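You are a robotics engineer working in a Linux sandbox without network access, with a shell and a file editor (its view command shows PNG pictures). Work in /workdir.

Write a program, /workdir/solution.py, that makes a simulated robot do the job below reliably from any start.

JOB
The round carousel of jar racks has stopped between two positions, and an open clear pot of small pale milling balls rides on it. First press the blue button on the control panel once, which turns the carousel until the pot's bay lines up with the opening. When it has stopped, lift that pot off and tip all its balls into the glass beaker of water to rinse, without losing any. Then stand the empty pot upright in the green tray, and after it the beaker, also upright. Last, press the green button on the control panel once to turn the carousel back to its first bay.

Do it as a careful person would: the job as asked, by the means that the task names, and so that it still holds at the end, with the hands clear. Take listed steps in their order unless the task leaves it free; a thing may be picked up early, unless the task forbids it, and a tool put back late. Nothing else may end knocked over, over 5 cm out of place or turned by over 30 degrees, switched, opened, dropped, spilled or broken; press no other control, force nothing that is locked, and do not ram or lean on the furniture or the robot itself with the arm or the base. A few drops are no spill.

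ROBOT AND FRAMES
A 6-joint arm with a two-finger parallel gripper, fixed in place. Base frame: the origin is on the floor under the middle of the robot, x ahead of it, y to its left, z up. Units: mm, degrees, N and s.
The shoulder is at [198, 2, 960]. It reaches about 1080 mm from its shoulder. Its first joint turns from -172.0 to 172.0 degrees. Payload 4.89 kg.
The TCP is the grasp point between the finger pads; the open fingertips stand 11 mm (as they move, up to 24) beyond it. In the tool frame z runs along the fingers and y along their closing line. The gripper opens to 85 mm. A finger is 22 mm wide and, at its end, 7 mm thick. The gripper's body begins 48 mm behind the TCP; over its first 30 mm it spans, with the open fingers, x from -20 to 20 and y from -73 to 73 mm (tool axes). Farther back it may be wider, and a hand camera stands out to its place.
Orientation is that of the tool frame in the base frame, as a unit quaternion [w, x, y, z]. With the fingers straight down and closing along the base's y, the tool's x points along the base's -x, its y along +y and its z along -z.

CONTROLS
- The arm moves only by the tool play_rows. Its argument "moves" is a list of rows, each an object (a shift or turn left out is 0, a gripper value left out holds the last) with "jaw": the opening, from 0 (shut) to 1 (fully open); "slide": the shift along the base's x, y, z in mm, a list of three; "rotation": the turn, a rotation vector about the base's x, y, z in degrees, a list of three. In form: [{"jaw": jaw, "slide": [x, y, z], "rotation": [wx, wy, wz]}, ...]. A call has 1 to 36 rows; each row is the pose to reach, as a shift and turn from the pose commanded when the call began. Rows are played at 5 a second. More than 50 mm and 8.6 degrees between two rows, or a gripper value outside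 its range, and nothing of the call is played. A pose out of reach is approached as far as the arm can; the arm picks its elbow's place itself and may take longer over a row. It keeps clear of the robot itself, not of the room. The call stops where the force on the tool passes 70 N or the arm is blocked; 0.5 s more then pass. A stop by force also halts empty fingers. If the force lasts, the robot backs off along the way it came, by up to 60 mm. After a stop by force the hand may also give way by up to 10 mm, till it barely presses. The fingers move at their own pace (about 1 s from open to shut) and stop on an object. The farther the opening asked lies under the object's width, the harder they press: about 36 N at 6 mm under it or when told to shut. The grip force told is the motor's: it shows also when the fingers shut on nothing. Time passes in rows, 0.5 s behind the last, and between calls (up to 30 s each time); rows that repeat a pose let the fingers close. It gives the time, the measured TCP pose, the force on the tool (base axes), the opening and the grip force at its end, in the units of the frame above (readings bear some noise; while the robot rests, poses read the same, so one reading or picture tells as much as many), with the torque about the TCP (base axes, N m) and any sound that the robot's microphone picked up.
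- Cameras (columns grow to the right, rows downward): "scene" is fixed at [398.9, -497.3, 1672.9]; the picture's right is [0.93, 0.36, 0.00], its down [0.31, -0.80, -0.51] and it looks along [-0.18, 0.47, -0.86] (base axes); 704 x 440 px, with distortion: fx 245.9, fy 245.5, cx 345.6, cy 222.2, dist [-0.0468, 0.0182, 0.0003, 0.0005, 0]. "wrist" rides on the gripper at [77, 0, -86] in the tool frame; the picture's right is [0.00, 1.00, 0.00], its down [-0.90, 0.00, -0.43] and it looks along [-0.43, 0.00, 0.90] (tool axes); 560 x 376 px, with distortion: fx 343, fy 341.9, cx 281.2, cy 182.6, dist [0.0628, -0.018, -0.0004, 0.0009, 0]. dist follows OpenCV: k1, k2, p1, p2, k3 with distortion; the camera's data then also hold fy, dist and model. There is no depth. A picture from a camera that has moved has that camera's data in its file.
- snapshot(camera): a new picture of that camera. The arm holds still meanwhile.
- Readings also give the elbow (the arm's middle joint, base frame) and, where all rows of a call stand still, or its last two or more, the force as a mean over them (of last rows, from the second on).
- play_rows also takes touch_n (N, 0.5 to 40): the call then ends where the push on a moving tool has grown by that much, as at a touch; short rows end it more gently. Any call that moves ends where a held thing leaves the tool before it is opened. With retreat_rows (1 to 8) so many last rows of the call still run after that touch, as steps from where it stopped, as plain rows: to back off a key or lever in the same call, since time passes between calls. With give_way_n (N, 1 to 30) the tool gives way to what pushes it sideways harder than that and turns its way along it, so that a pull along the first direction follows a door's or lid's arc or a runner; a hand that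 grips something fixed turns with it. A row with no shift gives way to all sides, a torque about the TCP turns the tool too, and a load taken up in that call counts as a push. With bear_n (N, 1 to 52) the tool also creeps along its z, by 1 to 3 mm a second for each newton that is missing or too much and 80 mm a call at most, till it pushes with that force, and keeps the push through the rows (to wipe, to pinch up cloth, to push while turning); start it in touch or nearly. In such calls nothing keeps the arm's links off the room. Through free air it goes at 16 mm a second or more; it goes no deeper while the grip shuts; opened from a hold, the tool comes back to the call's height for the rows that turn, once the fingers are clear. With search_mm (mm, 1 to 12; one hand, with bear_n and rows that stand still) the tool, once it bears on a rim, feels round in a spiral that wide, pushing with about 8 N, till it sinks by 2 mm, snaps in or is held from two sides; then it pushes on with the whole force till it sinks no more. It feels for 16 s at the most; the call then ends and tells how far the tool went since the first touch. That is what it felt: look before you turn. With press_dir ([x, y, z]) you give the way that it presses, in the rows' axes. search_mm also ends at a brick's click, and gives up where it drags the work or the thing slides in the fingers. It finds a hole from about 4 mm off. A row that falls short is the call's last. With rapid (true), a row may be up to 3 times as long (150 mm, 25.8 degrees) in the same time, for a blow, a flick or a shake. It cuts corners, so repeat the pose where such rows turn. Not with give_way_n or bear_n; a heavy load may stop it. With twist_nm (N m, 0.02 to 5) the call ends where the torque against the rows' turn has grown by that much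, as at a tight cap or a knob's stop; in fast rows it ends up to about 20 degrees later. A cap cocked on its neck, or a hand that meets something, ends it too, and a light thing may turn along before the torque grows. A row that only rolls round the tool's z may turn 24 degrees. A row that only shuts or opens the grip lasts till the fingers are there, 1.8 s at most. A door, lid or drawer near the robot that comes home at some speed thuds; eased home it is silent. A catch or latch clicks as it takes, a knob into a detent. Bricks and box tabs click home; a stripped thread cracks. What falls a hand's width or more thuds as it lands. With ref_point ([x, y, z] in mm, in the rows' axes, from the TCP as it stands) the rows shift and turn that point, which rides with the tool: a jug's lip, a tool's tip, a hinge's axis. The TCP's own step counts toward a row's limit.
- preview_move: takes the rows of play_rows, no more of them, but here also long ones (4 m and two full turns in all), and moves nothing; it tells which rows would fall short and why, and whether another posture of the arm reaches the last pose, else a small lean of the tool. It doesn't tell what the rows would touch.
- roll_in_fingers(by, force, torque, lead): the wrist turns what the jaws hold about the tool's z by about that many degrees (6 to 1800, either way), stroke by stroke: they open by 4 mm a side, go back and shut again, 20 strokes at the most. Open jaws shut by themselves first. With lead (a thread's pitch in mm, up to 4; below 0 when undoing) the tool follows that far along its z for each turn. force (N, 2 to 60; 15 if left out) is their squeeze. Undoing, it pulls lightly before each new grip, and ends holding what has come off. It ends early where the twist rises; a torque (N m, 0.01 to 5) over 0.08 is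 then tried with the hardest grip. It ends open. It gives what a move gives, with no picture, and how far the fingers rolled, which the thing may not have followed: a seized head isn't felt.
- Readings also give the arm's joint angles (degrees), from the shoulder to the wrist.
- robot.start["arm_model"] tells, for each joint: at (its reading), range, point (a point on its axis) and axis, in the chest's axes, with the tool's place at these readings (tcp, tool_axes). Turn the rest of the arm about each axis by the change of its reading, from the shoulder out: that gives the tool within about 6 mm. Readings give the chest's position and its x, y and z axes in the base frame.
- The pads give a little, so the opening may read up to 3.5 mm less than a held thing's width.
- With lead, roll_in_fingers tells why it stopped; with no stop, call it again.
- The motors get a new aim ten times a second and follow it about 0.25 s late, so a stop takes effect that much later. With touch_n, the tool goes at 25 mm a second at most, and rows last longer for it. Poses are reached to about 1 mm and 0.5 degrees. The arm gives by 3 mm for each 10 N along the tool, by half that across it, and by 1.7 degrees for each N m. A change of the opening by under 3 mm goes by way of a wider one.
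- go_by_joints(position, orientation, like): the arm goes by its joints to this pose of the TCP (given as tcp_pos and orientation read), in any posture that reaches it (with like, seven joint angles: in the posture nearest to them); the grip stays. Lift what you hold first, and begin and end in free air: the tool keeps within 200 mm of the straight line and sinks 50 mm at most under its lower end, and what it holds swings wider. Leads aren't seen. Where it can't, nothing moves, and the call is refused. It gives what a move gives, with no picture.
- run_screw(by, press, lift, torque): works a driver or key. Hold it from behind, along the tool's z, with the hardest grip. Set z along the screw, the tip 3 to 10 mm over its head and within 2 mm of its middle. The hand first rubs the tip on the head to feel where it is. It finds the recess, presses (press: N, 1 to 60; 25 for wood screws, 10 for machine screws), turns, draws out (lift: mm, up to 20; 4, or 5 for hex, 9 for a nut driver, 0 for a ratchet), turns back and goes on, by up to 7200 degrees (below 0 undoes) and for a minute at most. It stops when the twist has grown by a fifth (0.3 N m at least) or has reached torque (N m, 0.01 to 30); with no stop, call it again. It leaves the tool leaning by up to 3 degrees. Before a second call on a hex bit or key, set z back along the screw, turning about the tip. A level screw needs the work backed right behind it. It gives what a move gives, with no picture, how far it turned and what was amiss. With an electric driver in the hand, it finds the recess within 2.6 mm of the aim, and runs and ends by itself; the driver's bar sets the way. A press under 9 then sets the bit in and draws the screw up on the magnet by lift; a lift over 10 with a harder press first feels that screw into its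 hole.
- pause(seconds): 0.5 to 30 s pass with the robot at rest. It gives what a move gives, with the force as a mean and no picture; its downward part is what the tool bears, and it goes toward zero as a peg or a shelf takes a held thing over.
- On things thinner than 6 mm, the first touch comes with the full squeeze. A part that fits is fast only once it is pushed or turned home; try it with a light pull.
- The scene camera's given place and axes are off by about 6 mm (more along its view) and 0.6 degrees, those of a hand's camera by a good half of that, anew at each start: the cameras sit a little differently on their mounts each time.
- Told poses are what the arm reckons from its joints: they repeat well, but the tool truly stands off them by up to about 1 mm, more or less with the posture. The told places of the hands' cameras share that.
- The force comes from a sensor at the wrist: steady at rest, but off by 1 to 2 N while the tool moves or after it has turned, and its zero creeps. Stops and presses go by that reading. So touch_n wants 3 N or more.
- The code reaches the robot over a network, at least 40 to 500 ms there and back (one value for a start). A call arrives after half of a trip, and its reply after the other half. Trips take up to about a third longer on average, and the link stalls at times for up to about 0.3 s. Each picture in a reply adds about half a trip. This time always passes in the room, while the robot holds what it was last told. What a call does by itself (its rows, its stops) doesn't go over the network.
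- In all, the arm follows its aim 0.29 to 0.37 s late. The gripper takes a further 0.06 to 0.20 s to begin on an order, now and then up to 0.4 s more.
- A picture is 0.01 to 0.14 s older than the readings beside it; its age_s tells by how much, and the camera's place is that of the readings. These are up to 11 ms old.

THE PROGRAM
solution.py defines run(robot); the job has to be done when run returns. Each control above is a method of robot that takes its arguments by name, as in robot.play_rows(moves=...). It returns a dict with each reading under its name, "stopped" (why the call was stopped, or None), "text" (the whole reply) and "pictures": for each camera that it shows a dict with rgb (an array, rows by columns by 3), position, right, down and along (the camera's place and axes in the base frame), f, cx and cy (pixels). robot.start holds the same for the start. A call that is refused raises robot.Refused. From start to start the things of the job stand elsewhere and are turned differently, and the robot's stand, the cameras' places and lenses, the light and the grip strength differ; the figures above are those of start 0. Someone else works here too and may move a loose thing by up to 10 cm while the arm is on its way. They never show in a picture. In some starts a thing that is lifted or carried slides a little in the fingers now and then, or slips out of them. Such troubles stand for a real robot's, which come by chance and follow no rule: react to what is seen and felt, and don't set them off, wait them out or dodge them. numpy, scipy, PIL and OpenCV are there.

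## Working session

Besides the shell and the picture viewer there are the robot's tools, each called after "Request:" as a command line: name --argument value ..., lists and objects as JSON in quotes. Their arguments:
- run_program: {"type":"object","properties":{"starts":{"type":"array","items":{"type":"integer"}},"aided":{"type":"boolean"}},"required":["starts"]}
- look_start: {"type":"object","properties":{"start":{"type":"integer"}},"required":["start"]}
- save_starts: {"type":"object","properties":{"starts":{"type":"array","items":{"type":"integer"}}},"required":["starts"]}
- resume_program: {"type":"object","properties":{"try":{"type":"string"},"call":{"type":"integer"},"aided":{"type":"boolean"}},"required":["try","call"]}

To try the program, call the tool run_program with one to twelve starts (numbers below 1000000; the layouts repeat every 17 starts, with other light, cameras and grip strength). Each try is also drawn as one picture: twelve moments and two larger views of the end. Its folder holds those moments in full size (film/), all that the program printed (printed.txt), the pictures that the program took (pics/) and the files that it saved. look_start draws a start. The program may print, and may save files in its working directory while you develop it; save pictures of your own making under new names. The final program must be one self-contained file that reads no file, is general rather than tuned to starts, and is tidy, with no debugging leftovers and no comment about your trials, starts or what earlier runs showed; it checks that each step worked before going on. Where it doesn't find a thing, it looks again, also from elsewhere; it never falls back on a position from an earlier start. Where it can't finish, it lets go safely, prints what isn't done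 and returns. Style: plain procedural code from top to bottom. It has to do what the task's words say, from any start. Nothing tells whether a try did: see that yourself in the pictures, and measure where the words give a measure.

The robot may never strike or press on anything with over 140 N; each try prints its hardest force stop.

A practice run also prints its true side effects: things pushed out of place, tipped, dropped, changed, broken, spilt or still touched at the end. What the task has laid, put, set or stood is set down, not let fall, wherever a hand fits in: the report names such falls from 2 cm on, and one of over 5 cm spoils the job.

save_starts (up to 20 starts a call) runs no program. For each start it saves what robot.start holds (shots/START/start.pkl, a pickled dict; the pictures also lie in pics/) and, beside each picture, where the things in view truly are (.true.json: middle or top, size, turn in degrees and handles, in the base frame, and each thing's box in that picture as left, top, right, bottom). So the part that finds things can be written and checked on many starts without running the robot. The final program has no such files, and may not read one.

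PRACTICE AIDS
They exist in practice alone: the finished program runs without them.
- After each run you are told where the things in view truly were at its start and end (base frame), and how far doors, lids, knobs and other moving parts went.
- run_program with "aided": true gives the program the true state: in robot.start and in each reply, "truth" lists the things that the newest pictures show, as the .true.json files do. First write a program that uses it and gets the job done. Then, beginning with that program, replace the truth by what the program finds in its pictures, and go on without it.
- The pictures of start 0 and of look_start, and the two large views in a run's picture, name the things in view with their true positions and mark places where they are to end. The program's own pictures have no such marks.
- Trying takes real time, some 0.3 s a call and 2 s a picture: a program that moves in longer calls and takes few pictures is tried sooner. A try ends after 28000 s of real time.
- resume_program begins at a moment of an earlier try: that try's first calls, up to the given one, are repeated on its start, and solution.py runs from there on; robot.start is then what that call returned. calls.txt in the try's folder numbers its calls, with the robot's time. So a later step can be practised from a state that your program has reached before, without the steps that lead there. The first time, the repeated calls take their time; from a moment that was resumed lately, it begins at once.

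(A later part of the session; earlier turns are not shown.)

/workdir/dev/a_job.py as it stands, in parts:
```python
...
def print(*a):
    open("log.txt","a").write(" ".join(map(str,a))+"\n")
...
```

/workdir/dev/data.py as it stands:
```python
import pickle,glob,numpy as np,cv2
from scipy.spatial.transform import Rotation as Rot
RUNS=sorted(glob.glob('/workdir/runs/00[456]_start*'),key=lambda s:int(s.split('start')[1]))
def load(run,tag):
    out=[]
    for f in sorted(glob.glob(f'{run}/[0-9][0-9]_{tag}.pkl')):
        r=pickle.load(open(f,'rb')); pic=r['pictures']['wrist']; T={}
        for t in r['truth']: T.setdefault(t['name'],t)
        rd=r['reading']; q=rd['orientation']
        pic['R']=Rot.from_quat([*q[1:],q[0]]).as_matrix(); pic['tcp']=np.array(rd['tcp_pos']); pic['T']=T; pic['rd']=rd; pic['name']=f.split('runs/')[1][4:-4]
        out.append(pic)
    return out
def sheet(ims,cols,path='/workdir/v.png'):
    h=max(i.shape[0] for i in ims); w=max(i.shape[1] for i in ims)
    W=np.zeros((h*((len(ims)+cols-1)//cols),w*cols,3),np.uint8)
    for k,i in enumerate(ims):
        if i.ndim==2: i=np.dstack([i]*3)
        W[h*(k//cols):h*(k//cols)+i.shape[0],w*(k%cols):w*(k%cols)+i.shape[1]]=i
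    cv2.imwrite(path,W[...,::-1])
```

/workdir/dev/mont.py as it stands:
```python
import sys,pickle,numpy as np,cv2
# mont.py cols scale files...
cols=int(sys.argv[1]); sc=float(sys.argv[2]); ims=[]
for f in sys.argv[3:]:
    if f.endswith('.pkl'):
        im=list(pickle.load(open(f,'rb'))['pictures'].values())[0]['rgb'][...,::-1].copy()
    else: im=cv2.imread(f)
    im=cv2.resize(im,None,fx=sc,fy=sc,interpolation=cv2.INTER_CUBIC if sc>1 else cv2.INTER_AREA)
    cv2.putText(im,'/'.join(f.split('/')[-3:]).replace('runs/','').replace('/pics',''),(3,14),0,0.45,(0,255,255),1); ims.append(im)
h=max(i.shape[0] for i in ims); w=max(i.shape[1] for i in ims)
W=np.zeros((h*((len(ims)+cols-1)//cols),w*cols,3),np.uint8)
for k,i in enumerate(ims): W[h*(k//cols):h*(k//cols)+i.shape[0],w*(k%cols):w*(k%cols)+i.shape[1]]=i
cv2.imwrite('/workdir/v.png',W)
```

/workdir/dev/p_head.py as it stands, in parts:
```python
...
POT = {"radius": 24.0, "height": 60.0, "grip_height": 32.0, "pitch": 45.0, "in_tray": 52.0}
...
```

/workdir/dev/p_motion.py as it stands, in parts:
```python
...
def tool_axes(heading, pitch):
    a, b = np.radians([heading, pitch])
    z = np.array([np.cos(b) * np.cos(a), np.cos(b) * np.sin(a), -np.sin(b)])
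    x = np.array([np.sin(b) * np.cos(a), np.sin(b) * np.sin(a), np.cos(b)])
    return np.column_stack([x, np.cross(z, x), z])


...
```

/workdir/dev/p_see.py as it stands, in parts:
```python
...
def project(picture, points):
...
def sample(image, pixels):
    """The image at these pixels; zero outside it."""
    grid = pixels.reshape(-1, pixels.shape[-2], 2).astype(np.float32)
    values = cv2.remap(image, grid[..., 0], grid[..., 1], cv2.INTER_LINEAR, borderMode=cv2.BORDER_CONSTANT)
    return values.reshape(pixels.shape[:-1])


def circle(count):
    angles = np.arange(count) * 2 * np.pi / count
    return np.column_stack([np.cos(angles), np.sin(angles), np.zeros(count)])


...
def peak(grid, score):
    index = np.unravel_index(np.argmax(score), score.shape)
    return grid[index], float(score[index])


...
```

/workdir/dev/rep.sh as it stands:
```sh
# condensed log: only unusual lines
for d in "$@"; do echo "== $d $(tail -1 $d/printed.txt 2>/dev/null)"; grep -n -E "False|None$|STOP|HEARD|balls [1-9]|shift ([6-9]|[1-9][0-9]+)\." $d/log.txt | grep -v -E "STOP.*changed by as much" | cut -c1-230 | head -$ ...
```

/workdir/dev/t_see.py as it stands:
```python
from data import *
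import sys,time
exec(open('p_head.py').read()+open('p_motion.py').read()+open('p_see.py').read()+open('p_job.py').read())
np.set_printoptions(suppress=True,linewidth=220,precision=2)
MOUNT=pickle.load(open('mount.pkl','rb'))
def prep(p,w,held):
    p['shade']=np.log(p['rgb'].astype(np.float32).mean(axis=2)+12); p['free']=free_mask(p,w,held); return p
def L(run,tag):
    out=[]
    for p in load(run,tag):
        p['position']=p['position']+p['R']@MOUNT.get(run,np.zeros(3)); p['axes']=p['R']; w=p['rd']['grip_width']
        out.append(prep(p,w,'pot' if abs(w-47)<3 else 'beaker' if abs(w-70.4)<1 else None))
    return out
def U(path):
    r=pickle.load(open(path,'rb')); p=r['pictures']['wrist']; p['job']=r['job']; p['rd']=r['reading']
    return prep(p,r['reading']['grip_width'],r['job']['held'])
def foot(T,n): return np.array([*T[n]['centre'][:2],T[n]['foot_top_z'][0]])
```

```bash
cd /workdir/runs; N=6 sh ../dev/rep.sh 010_start3[4679] 010_start4*; sed -n '/> pick_up/,$p' 010_start35/log.txt | cut -c1-200 | head -16;  sed -n '/> tip_pot/,$p' 010_start38/log.txt | cut -c1-200 | head -44
```

```text
== 010_start34 Done.
== 010_start36 Done.
30:  #14 spot tray True [405.1, -104.0, 114.1] score 0.54 shift 10.8 reach 130.0 
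== 010_start37 Done.
== 010_start39 Done.
30:  #14 spot tray True [455.7, 9.0, 106.3] score 0.60 shift 7.5 reach 130.0 
== 010_start40 Done.
== 010_start41 Done.
3:  #1 spot beaker False None score 0.61 shift None reach 400.0 0
34:  #15 spot tray True [527.2, -194.4, 102.1] score 0.60 shift 6.5 reach 130.0 
== 010_start42 Done.
== 010_start43 Done.
3:  #1 spot beaker False None score 0.52 shift None reach 400.0 0
== 010_start44 Done.
== 010_start45 Done.
30:  #14 spot tray True [400.0, -27.5, 124.8] score 0.64 shift 7.4 reach 130.0 
> pick_up ['pot'] t 25.6
  > locate ['pot'] t 28.1
    approach [644.8, -324.2, 1098.0, 0.0, 45.0]
    #6 spot pot True [854.9, -333.2, 883.0] score 0.61 shift None reach 130.0 
  < locate True  w 85.2
  approach [766.5, -333.2, 1003.4, 0.0, 45.0]
  #7 spot pot True [858.9, -335.2, 883.0] score 0.69 shift 4.5 reach 130.0 
  #8 spot pot True [858.9, -335.2, 883.0] score 0.76 shift 0.0 reach 130.0 
  #9 spot pot True [860.9, -336.2, 883.0] score 0.74 shift 2.2 reach 130.0 
  STOP t 46.4 [733.5, -335.1, 990.6, -0.1, 44.8] w 36.0 F [1.1, -0.2, -1.3]  stopped in row 10: the held thing left the tool; the commanded pose is now the measured one
  > locate ['pot'] t 52.1
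    approach [525.4, -335.1, 1065.0, 0.0, 45.0]
    #10 spot pot False [733.5, -335.1, 850.0] score 0.36 shift 0.0 reach 130.0 
    approach [479.2, -267.0, 1150.0, -15.0, 45.0]
    #11 spot pot True [838.5, -336.1, 850.0] score 0.51 shift 105.0 reach 130.0 
  < locate True  w 84.9
> tip_pot [] t 55.2
  approach [407.7, -517.5, 1010.0, 75.0, 45.0]
  #10 spot beaker True [432.9, -421.1, 850.0] score 0.95 shift 0.7 reach 130.0 260
  #11 spot beaker True [422.9, -450.9, 850.0] score 0.72 shift 31.4 reach 130.0 20
< tip_pot False  w 47.3
> locate ['beaker'] t 65.9
  approach [275.7, -598.1, 1065.0, 45.0, 45.0]
  #12 spot beaker True [431.4, -421.8, 850.0] score 0.92 shift 30.3 reach 130.0 250
< locate True  w 47.3
> tip_pot [] t 68.7
  approach [405.5, -518.4, 1010.0, 75.0, 45.0]
  #13 spot beaker True [432.2, -421.3, 850.0] score 0.93 shift 0.9 reach 130.0 250
  #14 spot beaker True [424.0, -448.5, 850.0] score 0.77 shift 28.4 reach 130.0 10
< tip_pot False  w 47.3
> locate ['beaker'] t 79.0
  approach [276.9, -595.6, 1065.0, 45.0, 45.0]
  #15 spot beaker True [430.9, -418.7, 850.0] score 0.91 shift 30.6 reach 130.0 270
< locate True  w 47.3
> tip_pot [] t 81.7
  approach [405.0, -515.3, 1010.0, 75.0, 45.0]
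  #16 spot beaker True [431.9, -417.5, 850.0] score 0.92 shift 1.5 reach 130.0 260
  #17 spot beaker True [421.5, -446.0, 850.0] score 0.78 shift 30.3 reach 130.0 10
< tip_pot False  w 46.2
> locate ['beaker'] t 92.1
  approach [274.4, -593.2, 1065.0, 45.0, 45.0]
  #18 spot beaker True [430.6, -418.7, 850.0] score 0.98 shift 28.8 reach 130.0 260
< locate True  w 46.2
> tip_pot [] t 94.8
  approach [404.7, -515.3, 1010.0, 75.0, 45.0]
  #19 spot beaker True [431.5, -417.8, 850.0] score 0.93 shift 1.2 reach 130.0 250
  #20 spot beaker True [433.6, -408.4, 850.0] score 1.01 shift 9.6 reach 130.0 70
  #21 spot beaker True [433.7, -409.2, 850.0] score 0.97 shift 0.8 reach 130.0 100
  #22 balls 0
< tip_pot True  w 46.2
> put_in_tray ['pot'] t 117.9
  approach [372.2, -242.0, 1010.0, 45.0, 45.0]
  #23 spot tray True [451.1, -163.3, 40.0] score 0.65 shift 1.5 reach 130.0 
  STOP t 128.5 [410.8, -196.6, 908.4, 44.6, 44.8] w 46.2 F [0.5, 0.3, 1.2]  stopped in row 7: the force on the tool changed by as much as was asked; the commanded pose now lies on the row's line, as f
< put_in_tray False  w 46.2
> locate ['tray'] t 128.5
  approach [304.0, -310.4, 1069.0, 45.0, 45.0]
  #24 spot tray True [451.7, -163.1, 39.4] score 0.96 shift 0.5 reach 130.0 
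< locate True  w 45.9
> put_in_tray ['pot'] t 131.9
```

```bash
cd /workdir/runs/010_start38; python ../../dev/mont.py 4 0.7 09.pkl 10.pkl 11.pkl 13.pkl 20.pkl 21.pkl 22.pkl 23.pkl ../010_start35/09.pkl ../010_start35/10.pkl ../010_start35/11.pkl ../010_start35/12.pkl
```

```text
(no output)
```

View /workdir/v.png

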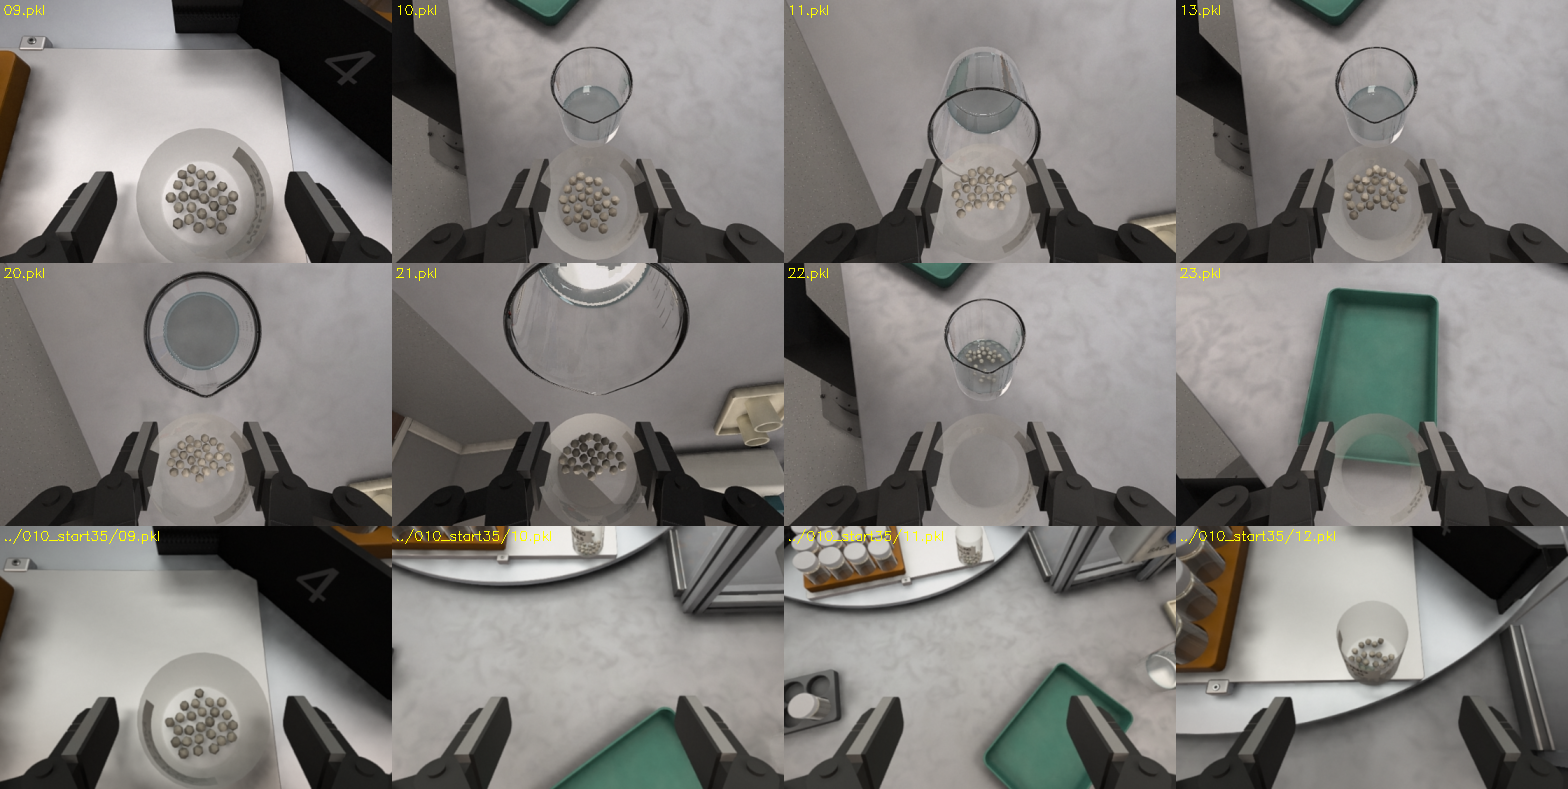

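```bash
cd /workdir/runs; sed -n '/#11 spot/,$p' 010_start35/log.txt | cut -c1-200 | head -24; cd 010_start35;  python ../../dev/mont.py 4 0.7 13.pkl 14.pkl 15.pkl 16.pkl 17.pkl 18.pkl 19.pkl 20.pkl
```

```text
    #11 spot pot True [838.5, -336.1, 850.0] score 0.51 shift 105.0 reach 130.0 
  < locate True  w 84.9
  approach [750.1, -336.1, 970.4, 0.0, 45.0]
  #12 spot pot True [808.5, -333.1, 883.0] score 0.71 shift 30.1 reach 130.0 
  > locate ['pot'] t 66.3
    approach [600.4, -333.1, 1098.0, 0.0, 45.0]
    #13 spot pot True [807.5, -332.1, 883.0] score 0.70 shift 1.4 reach 130.0 
  < locate True  w 84.9
  approach [719.1, -332.1, 1003.4, 0.0, 45.0]
  #14 spot pot True [808.5, -332.1, 883.0] score 0.73 shift 1.0 reach 130.0 
  #15 spot pot True [809.5, -333.1, 883.0] score 0.73 shift 1.4 reach 130.0 
  #16 spot pot True [810.5, -334.1, 883.0] score 0.72 shift 1.4 reach 130.0 
  STOP t 83.2 [708.8, -333.3, 993.5, -0.1, 44.7] w 36.3 F [-0.9, 0.3, 1.7]  stopped in row 9: the held thing left the tool; the commanded pose is now the measured one
  > locate ['pot'] t 88.9
    approach [500.7, -333.3, 1065.0, 0.0, 45.0]
    #17 spot pot False [708.8, -333.3, 850.0] score 0.29 shift 0.0 reach 130.0 
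    approach [454.5, -265.2, 1150.0, -15.0, 45.0]
    #18 spot pot False [708.8, -333.3, 850.0] score 0.32 shift 0.0 reach 130.0 
    approach [500.7, -253.3, 1065.0, 0.0, 45.0]
    #19 spot pot False [708.8, -333.3, 850.0] score 0.33 shift 0.0 reach 130.0 
    approach [507.8, -359.4, 1065.0, -15.0, 45.0]
    #20 spot pot False [708.8, -333.3, 850.0] score 0.31 shift 0.0 reach 130.0 
    approach [427.8, -279.4, 1065.0, -15.0, 45.0]
    #21 spot pot False [708.8, -333.3, 850.0] score 0.39 shift 0.0 reach 130.0 
```

View /workdir/v.png

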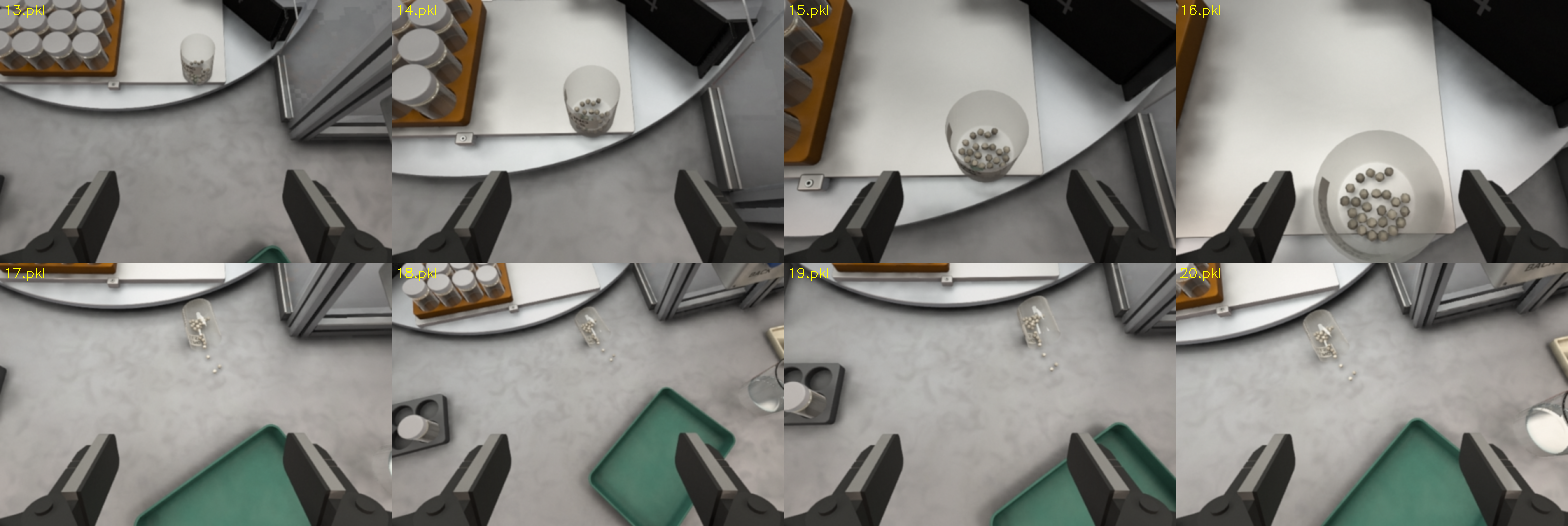

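```bash
cd /workdir/dev; grep -h "put_in_tray \['pot'\]" -A3 ../runs/0{08,09,10}_start*/log.txt | grep "STOP.*changed" | awk -F'[][,]' '{printf "%.0f ", $4-886}'; echo;  grep -h "put_in_tray \['beaker'\]" -A3 ../runs/0{08,09,10}_start*/log.txt | grep "STOP.*changed" | awk -F'[][,]' '{printf "%.0f ", $4-925}'; echo
cat > grip.py <<'E'
def find_slide(picture):
    """How far the held pot's rim has moved forward and down from its usual place in the fingers."""
    forward, side, up = (picture["axes"] @ tool_axes(0, POT["pitch"]).T).T
    usual = picture["tcp"] + (POT["height"] - POT["grip_height"]) * up
    ring = circle(72) @ np.array([forward, side, up])
    shade = cv2.GaussianBlur(picture["shade"], (0, 0), 0.8)
    trials = np.stack(np.meshgrid(np.arange(-12, 12.1, 0.3), np.arange(-8, 32, 0.5)), axis=-1).reshape(-1, 2)
    centres = usual + trials[:, :1] * forward - trials[:, 1:] * up
    best = None
    for lateral in (-0.6, 0, 0.6):
        inner, outer = (sample(shade, project(picture, centres[:, None] + lateral * side + ring * (POT["radius"] + d))) for d in (-0.6, 0.3))
        step = np.where(np.minimum(inner, outer) > 2.4, inner - outer, 0)
        scores = (np.minimum(np.abs(step) / 0.04, 1) + np.clip(step / 0.3, -1, 1)).mean(axis=1)
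        slide, score = peak(trials, scores)
        if best is None or score > best[1]:
            best = slide, score, scores[np.linalg.norm(trials - slide, axis=1) > 5].max()
    return best
E
cat > t10.py <<'E'
from t_see import *
exec(open('grip.py').read())
from collections import defaultdict
E=defaultdict(list)
for run in RUNS:
    for tag in ('potheld','potout','bkfar','bknear','tilt75','back','trayfar','traynear'):
        for p in L(run,tag):
            g,sc,s2=find_slide(p); T=p['T']['ball pot']; f,_,u=(p['axes']@tool_axes(0,45).T).T; d=np.array(T['centre'])-p['tcp']
            e=[g[0]-d@f,g[1]-(-2-d@u),sc,sc-s2]
            if max(np.abs(e[:2]))>4: print(p['name'],g,np.array(e))
            E[tag].append(e)
for k,v in E.items():
    v=np.array(v); print(k,len(v),'mean',v.mean(0),'min',v.min(0),'max',v.max(0))
for n in (10,11,13,20,21,22,23): print(n,find_slide(U(f'../runs/010_start38/{n}.pkl')))
E
time python t10.py
```

```text
0 -1 0 -1 0 -3 -1 1 -3 0 1 5 1 0 0 22 25 25 24 25 -0 -0 -0 1 0 1 -1 
0 -0 0 -0 0 0 0 1 0 1 -0 1 1 1 1 1 0 0 -0 0 1 -0 
start0/12_potheld [-0.3 28.5] [ 0.01 28.6   1.06  0.12]
start0/14_potout [-0.3 27. ] [ 0.49 27.7   0.98  0.08]
start4/20_trayfar [1.8 5.5] [1.04 4.8  1.04 0.04]
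start4/21_traynear [ 0. -4.] [-0.28 -4.69  1.25  0.13]
start8/20_trayfar [2.7 9. ] [2.28 8.3  1.13 0.14]
start8/21_traynear [2.4 7.5] [2.12 7.   1.1  0.16]
potheld 17 mean [0.06 1.56 1.03 0.25] min [-0.9  -1.4   0.91  0.05] max [ 0.91 28.6   1.24  0.41]
potout 17 mean [0.19 1.34 1.06 0.24] min [-0.71 -1.4   0.82  0.08] max [ 0.9  27.7   1.47  0.47]
bkfar 17 mean [0.23 0.26 1.1  0.27] min [-1.31 -1.5   0.95  0.09] max [1.47 1.71 1.49 0.43]
bknear 17 mean [ 0.14 -0.12  1.18  0.3 ] min [-1.28 -1.64  1.01  0.04] max [2.27 1.12 1.56 0.52]
tilt75 17 mean [-0.33 -0.31  1.48  0.45] min [-2.38 -2.17  1.09  0.22] max [1.54 1.66 1.79 0.67]
back 17 mean [ 0.04 -0.2   1.09  0.24] min [-1.32 -1.7   0.93  0.12] max [1.09 1.2  1.52 0.43]
trayfar 17 mean [0.2  0.53 1.34 0.32] min [-1.38 -2.9   1.03  0.04] max [2.46 8.3  1.76 0.69]
traynear 17 mean [0.38 0.3  1.4  0.36] min [-2.   -4.69  1.1   0.13] max [3.24 7.   1.82 0.61]
10 (array([ 0.9, 19. ]), 1.2286981344223022, np.float32(0.88252884))
11 (array([ 6.9, 26.5]), 0.8303124904632568, np.float32(0.78589207))
13 (array([ 0.6, 19.5]), 1.263060212135315, np.float32(0.84303164))
20 (array([-2.4, 23. ]), 0.8596510887145996, np.float32(0.83924586))
21 (array([-1.5, 23. ]), 1.2205599546432495, np.float32(1.0104685))
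22 (array([-2.4, 22.5]), 0.9390089511871338, np.float32(0.847563))
23 (array([-2.1, 21. ]), 1.0719265937805176, np.float32(1.0153096))
real	0m23.915s
user	0m16.878s
sys	0m7.747s
```

```bash
cd /workdir; ls; ls dev runs; cat dev/mk.sh; cat dev/p_head.py dev/p_motion.py
```

```text
dev
m0.png
m1.png
m2.png
pics
runs
shots
solution.py
start0
tab.py
v.png
dev:
a_job.py
base.py
cam.py
data.py
e1.py
e2.py
grip.py
kin.py
mk.sh
mont.py
mount.pkl
old
p_head.py
p_job.py
p_motion.py
p_see.py
p_see_old.py
rep.sh
summ.py
t1.py
t10.py
t2.py
t3.py
t4.py
t5.py
t6.py
t7.py
t8.py
t9.py
t_plan.py
t_plan2.py
t_see.py
z_dbg.py

runs:
002_start0
003_start0
004_start0
005_start1
005_start2
005_start3
005_start4
005_start5
005_start6
005_start7
005_start8
006_start10
006_start11
006_start12
006_start13
006_start14
006_start15
006_start16
006_start9
007_start17
007_start18
007_start19
008_start20
008_start21
008_start22
008_start23
009_start24
009_start25
009_start26
009_start27
009_start28
009_start29
009_start30
009_start31
009_start32
009_start33
010_start34
010_start35
010_start36
010_start37
010_start38
010_start39
010_start40
010_start41
010_start42
010_start43
010_start44
010_start45
cd /workdir/dev; if [ "$1" = final ]; then cat p_head.py p_motion.py p_see.py p_job.py > ../solution.py; else cat p_head.py p_motion.py p_see.py p_job.py z_dbg.py > ../solution.py; fi
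python -c "import ast;ast.parse(open('../solution.py').read())"
"""Fetch the pot of milling balls from the carousel, tip it into the beaker, and stand both in the tray.

Everything is found with the hand camera. Lengths are in mm and angles in degrees, in the base frame.
"""
import cv2
import numpy as np
from scipy.optimize import least_squares
from scipy.spatial.transform import Rotation

BENCH_Z, CAROUSEL_Z = 850.0, 883.0
TRAY_LENGTH, TRAY_WIDTH, TRAY_HEIGHT, TRAY_FLOOR = 210.0, 140.0, 28.0, 4.0
BUTTON_SPACING, BUTTON_SIZE = 55.0, 22.0

# Size; height of the TCP and slant of the hand that holds it; distance from the tray's middle when put away.
POT = {"radius": 24.0, "height": 60.0, "grip_height": 32.0, "pitch": 45.0, "in_tray": 52.0}
BEAKER = {"radius": 35.0, "height": 95.0, "grip_height": 71.0, "pitch": 90.0, "in_tray": 44.0}
LABWARE = {"pot": POT, "beaker": BEAKER}

# The fixed parts of the cell, measured from the blue button. Boxes have a low and a high corner.
BENCH_FRONT, BENCH_BACK, CAROUSEL_FRONT = -375.0, 50.0, 110.0
BAY = np.array([200.0, 250.0, 0.0])
CELL_BOXES = np.array([
    [[BENCH_FRONT, -2000, -900], [2000, 2000, -168]],  # bench
    [[CAROUSEL_FRONT, 105, -200], [900, 640, -135]],   # carousel plate
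    [[BENCH_BACK, -2000, -200], [2000, 105, 1500]],    # wall on the panel's side of the opening
    [[BENCH_BACK, 640, -200], [2000, 2000, 1500]],     # wall on the other side
    [[0, -230, -45], [70, 40, 155]],                   # control panel
    [[-50, -230, -35], [0, -85, 115]],                 # its switches and emergency stop
    [[-235, -550, -200], [50, -285, 0]],               # mixer
    [[-105, -195, -200], [-15, -85, -120]],            # crucibles
    [[-90, 515, -200], [10, 665, -110]],               # transfer rack
    [[-150, 750, -200], [50, 950, 60]],                # ethanol bottle
])

# The robot: its stand in the base frame; the camera and the hand (spheres: x, y, z, radius) in the tool frame.
STAND_BOX = [[-100, -130, 0], [200, 130, 1060]]
CAMERA_PLACE = np.array([77.0, 0.0, -86.0])
HAND_SPHERES = np.array([
    [0, 0, -70, 24], [0, 50, -62, 24], [0, -50, -62, 24], [0, 0, -110, 42],
    [0, 0, -155, 42], [0, 0, -200, 45], [0, 0, -250, 52], [82, 0, -104, 30],
], float)
FULL_OPENING = 85.0

HEADINGS = range(-15, 271, 15)
CARRY_Z = BENCH_Z + BEAKER["height"] + 65
PRESS_PITCH = 30.0
POUR_TILT = 122.0
ATTEMPTS = 5


# ---------------------------------------------------------------- motion
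# A pose is [x, y, z, heading, pitch]: the fingers point along the heading, pitched down
# from level, and close horizontally, with the hand camera above or ahead of them.

def tool_axes(heading, pitch):
    a, b = np.radians([heading, pitch])
    z = np.array([np.cos(b) * np.cos(a), np.cos(b) * np.sin(a), -np.sin(b)])
    x = np.array([np.sin(b) * np.cos(a), np.sin(b) * np.sin(a), np.cos(b)])
    return np.column_stack([x, np.cross(z, x), z])


def level(heading):
    return np.array([np.cos(np.radians(heading)), np.sin(np.radians(heading)), 0.0])


def pose(point, heading, pitch):
    return np.array([*point, heading, pitch], float)


def raised(target, z):
    return np.array([target[0], target[1], z, target[3], target[4]])


def backed(target, distance):
    return pose(target[:3] - distance * tool_axes(*target[3:])[:, 2], *target[3:])


def tool_now(job):
    w, x, y, z = job["reading"]["orientation"]
    return np.array(job["reading"]["tcp_pos"], float), Rotation.from_quat([x, y, z, w]).as_matrix()


def pose_now(job):
    """The measured pose, its angles unwrapped to lie near those last asked for."""
    point, axes = tool_now(job)
    heading = np.degrees(np.arctan2(axes[0, 1], -axes[1, 1]))
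    heading += 360 * round((job["heading"] - heading) / 360)
    pitch = np.degrees(np.arctan2(-axes[2, 2], axes[2, 0]))
    return pose(point, heading, pitch)


def sample_path(poses, step_mm, step_deg, ease=True):
    """Poses along the polyline, at most a step apart, starting and ending gently."""
    poses = np.array(poses, float)
    legs = np.diff(poses, axis=0)
    cost = np.maximum(np.linalg.norm(legs[:, :3], axis=1) / step_mm, np.linalg.norm(legs[:, 3:], axis=1) / step_deg)
    along = np.concatenate([[0], np.cumsum(cost + 1e-6)])
    count = int(np.ceil(along[-1])) + (2 if ease else 0)
    rank = np.arange(count)
    pace = np.minimum(np.minimum(rank + 1, count - rank) / 3, 1) if ease else np.ones(count)
    marks = np.cumsum(pace) / pace.sum() * along[-1]
    return np.column_stack([np.interp(marks, along, poses[:, k]) for k in range(5)])


def rows_to(job, poses):
    point, axes = tool_now(job)
    return [{"slide": (p[:3] - point).tolist(),
             "rotation": Rotation.from_matrix(tool_axes(*p[3:]) @ axes.T).as_rotvec(degrees=True).tolist()}
            for p in poses]


def move(job, poses, speed=200.0, turn=36.0, **options):
    """Go through the poses (mm/s, degrees/s). True if nothing stopped the arm and nothing slipped out."""
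    start = pose_now(job)
    path = sample_path([start, *poses], speed / 5, turn / 5, ease="touch_n" not in options)
    while len(path):
        turned = np.cumsum(np.linalg.norm(np.diff(np.vstack([start, path])[:, 3:], axis=0), axis=1))
        count = min(36, int((turned < 165).sum()))
        job["reading"] = job["robot"].play_rows(moves=rows_to(job, path[:count]), **options)
        job["heading"] = path[count // 2, 3]
        if has_slipped_out(job) or job["reading"]["stopped"]:
            return False
        start, path = path[count - 1], path[count:]
    return True


def has_slipped_out(job):
    """Whether the fingers have closed past what they held. It is then to be sought below them."""
    name = job["held"]
    if name is None or job["reading"]["grip_width"] > 2 * LABWARE[name]["radius"] - 6:
        return False
    job["held"], job[name] = None, standing_at(job, job["reading"]["tcp_pos"])
    return True


def set_jaw(job, width):
    job["reading"] = job["robot"].play_rows(moves=[{"jaw": min(width / FULL_OPENING, 1.0)}] * 2)
    return job["reading"]["grip_width"]


def wait(job, seconds):
    job["reading"] = job["robot"].pause(seconds=seconds)


# ---------------------------------------------------------------- choosing a clear way

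def arm_frames(job, joints):
    """TCP, tool axes, and a point and direction of each joint's axis, in the base frame."""
    model = job["robot"].start["arm_model"]
    turn, shift = np.eye(3), np.array(job["robot"].start["chest position"], float)
    points, axes = [], []
    for point, axis, angle, zero in zip(np.array(model["point"]), np.array(model["axis"]), joints, model["at"]):
        points.append(turn @ point + shift)
        axes.append(turn @ axis)
        step = cv2.Rodrigues(axis * np.radians(angle - zero))[0]
        shift = shift + turn @ (point - step @ point)
        turn = turn @ step
    return turn @ model["tcp"] + shift, turn @ np.array(model["tool_axes"]).T, np.array(points), np.array(axes)


def solve_joints(job, target, joints):
    """Joint angles near the given ones that reach the pose, or None."""
    goal = tool_axes(*target[3:])
    for _ in range(25):
        tcp, tool, points, axes = arm_frames(job, joints)
        error = np.concatenate([target[:3] - tcp, 200 * cv2.Rodrigues(goal @ tool.T)[0].ravel()])
        if np.linalg.norm(error) < 1:
            return joints
        jacobian = np.vstack([np.cross(axes, tcp - points).T, 200 * axes.T])
        step = np.degrees(jacobian.T @ np.linalg.solve(jacobian @ jacobian.T + 25 * np.eye(6), error))
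        joints = joints + step * min(1, 15 / np.abs(step).max())
    return None


def arm_spheres(job, joints):
    tcp, tool, points, _ = arm_frames(job, joints)
    hand = np.column_stack([tcp + HAND_SPHERES[:, :3] @ tool.T, HAND_SPHERES[:, 3]])
    elbow, wrist_1, wrist_2 = points[3:6]
    links = [[*wrist_2, 58], [*wrist_1, 60], *([*(wrist_1 + (elbow - wrist_1) * s), 50] for s in (0.25, 0.5, 1))]
    return np.vstack([hand, links])


def obstacles(job):
    boxes = [*(CELL_BOXES + job["blue"]), STAND_BOX]
    for name, thing in LABWARE.items():
        if job[name] is not None and job["held"] != name:
            half = np.array([thing["radius"], thing["radius"], 0])
            boxes.append([job[name] - half, job[name] + half + [0, 0, thing["height"]]])
    return np.array(boxes, float)


def way_cost(job, poses):
    """Grows as the arm nears an obstacle, a joint limit or a wrist singularity; inf if it cannot go."""
    joints = np.array(job["reading"]["joint angles"], float)
    limits = np.array(job["robot"].start["arm_model"]["range"], float)
    moving = limits[:, 1] > limits[:, 0]
    boxes, gaps, margin, travel = obstacles(job), np.inf, np.inf, 0.0
    for target in sample_path([pose_now(job), *poses], 40, 12, ease=False):
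        reached = solve_joints(job, target, joints)
        if reached is None:
            return np.inf
        travel += np.abs(reached - joints).max()
        joints = reached
        margin = min(margin, (joints - limits[:, 0])[moving].min(), (limits[:, 1] - joints)[moving].min(),
                     joints[5] - 5, 175 - joints[5])
        spheres = arm_spheres(job, joints)
        centres = spheres[:, None, :3]
        outside = np.maximum(np.maximum(boxes[:, 0] - centres, centres - boxes[:, 1]), 0)
        gaps = np.minimum(gaps, np.linalg.norm(outside, axis=2) - spheres[:, 3:])
    if margin < 1 or gaps.min() < -8:
        return np.inf
    return (np.maximum(50 - gaps, 0) ** 2).sum() / 10 + 2 * max(18 - margin, 0) ** 2 + 0.3 * travel


def approach(job, ways, speed=160.0):
    """Of the ways (poses, penalty), take the clearest as far as its first pose. Returns it, or None."""
    now = pose_now(job)
    lifted = raised(now, max(now[2], CARRY_Z))
    open_space = pose(job["blue"] + [-220, 150, 80], 30, min(now[4], 90))
    for lead in ([lifted], [lifted, open_space]):
        costs = [way_cost(job, lead + poses) + penalty for poses, penalty in ways]
        if np.isfinite(min(costs)):
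            way = ways[int(np.argmin(costs))][0]
            return way if move(job, lead + way[:1], speed) else None
    return None
```

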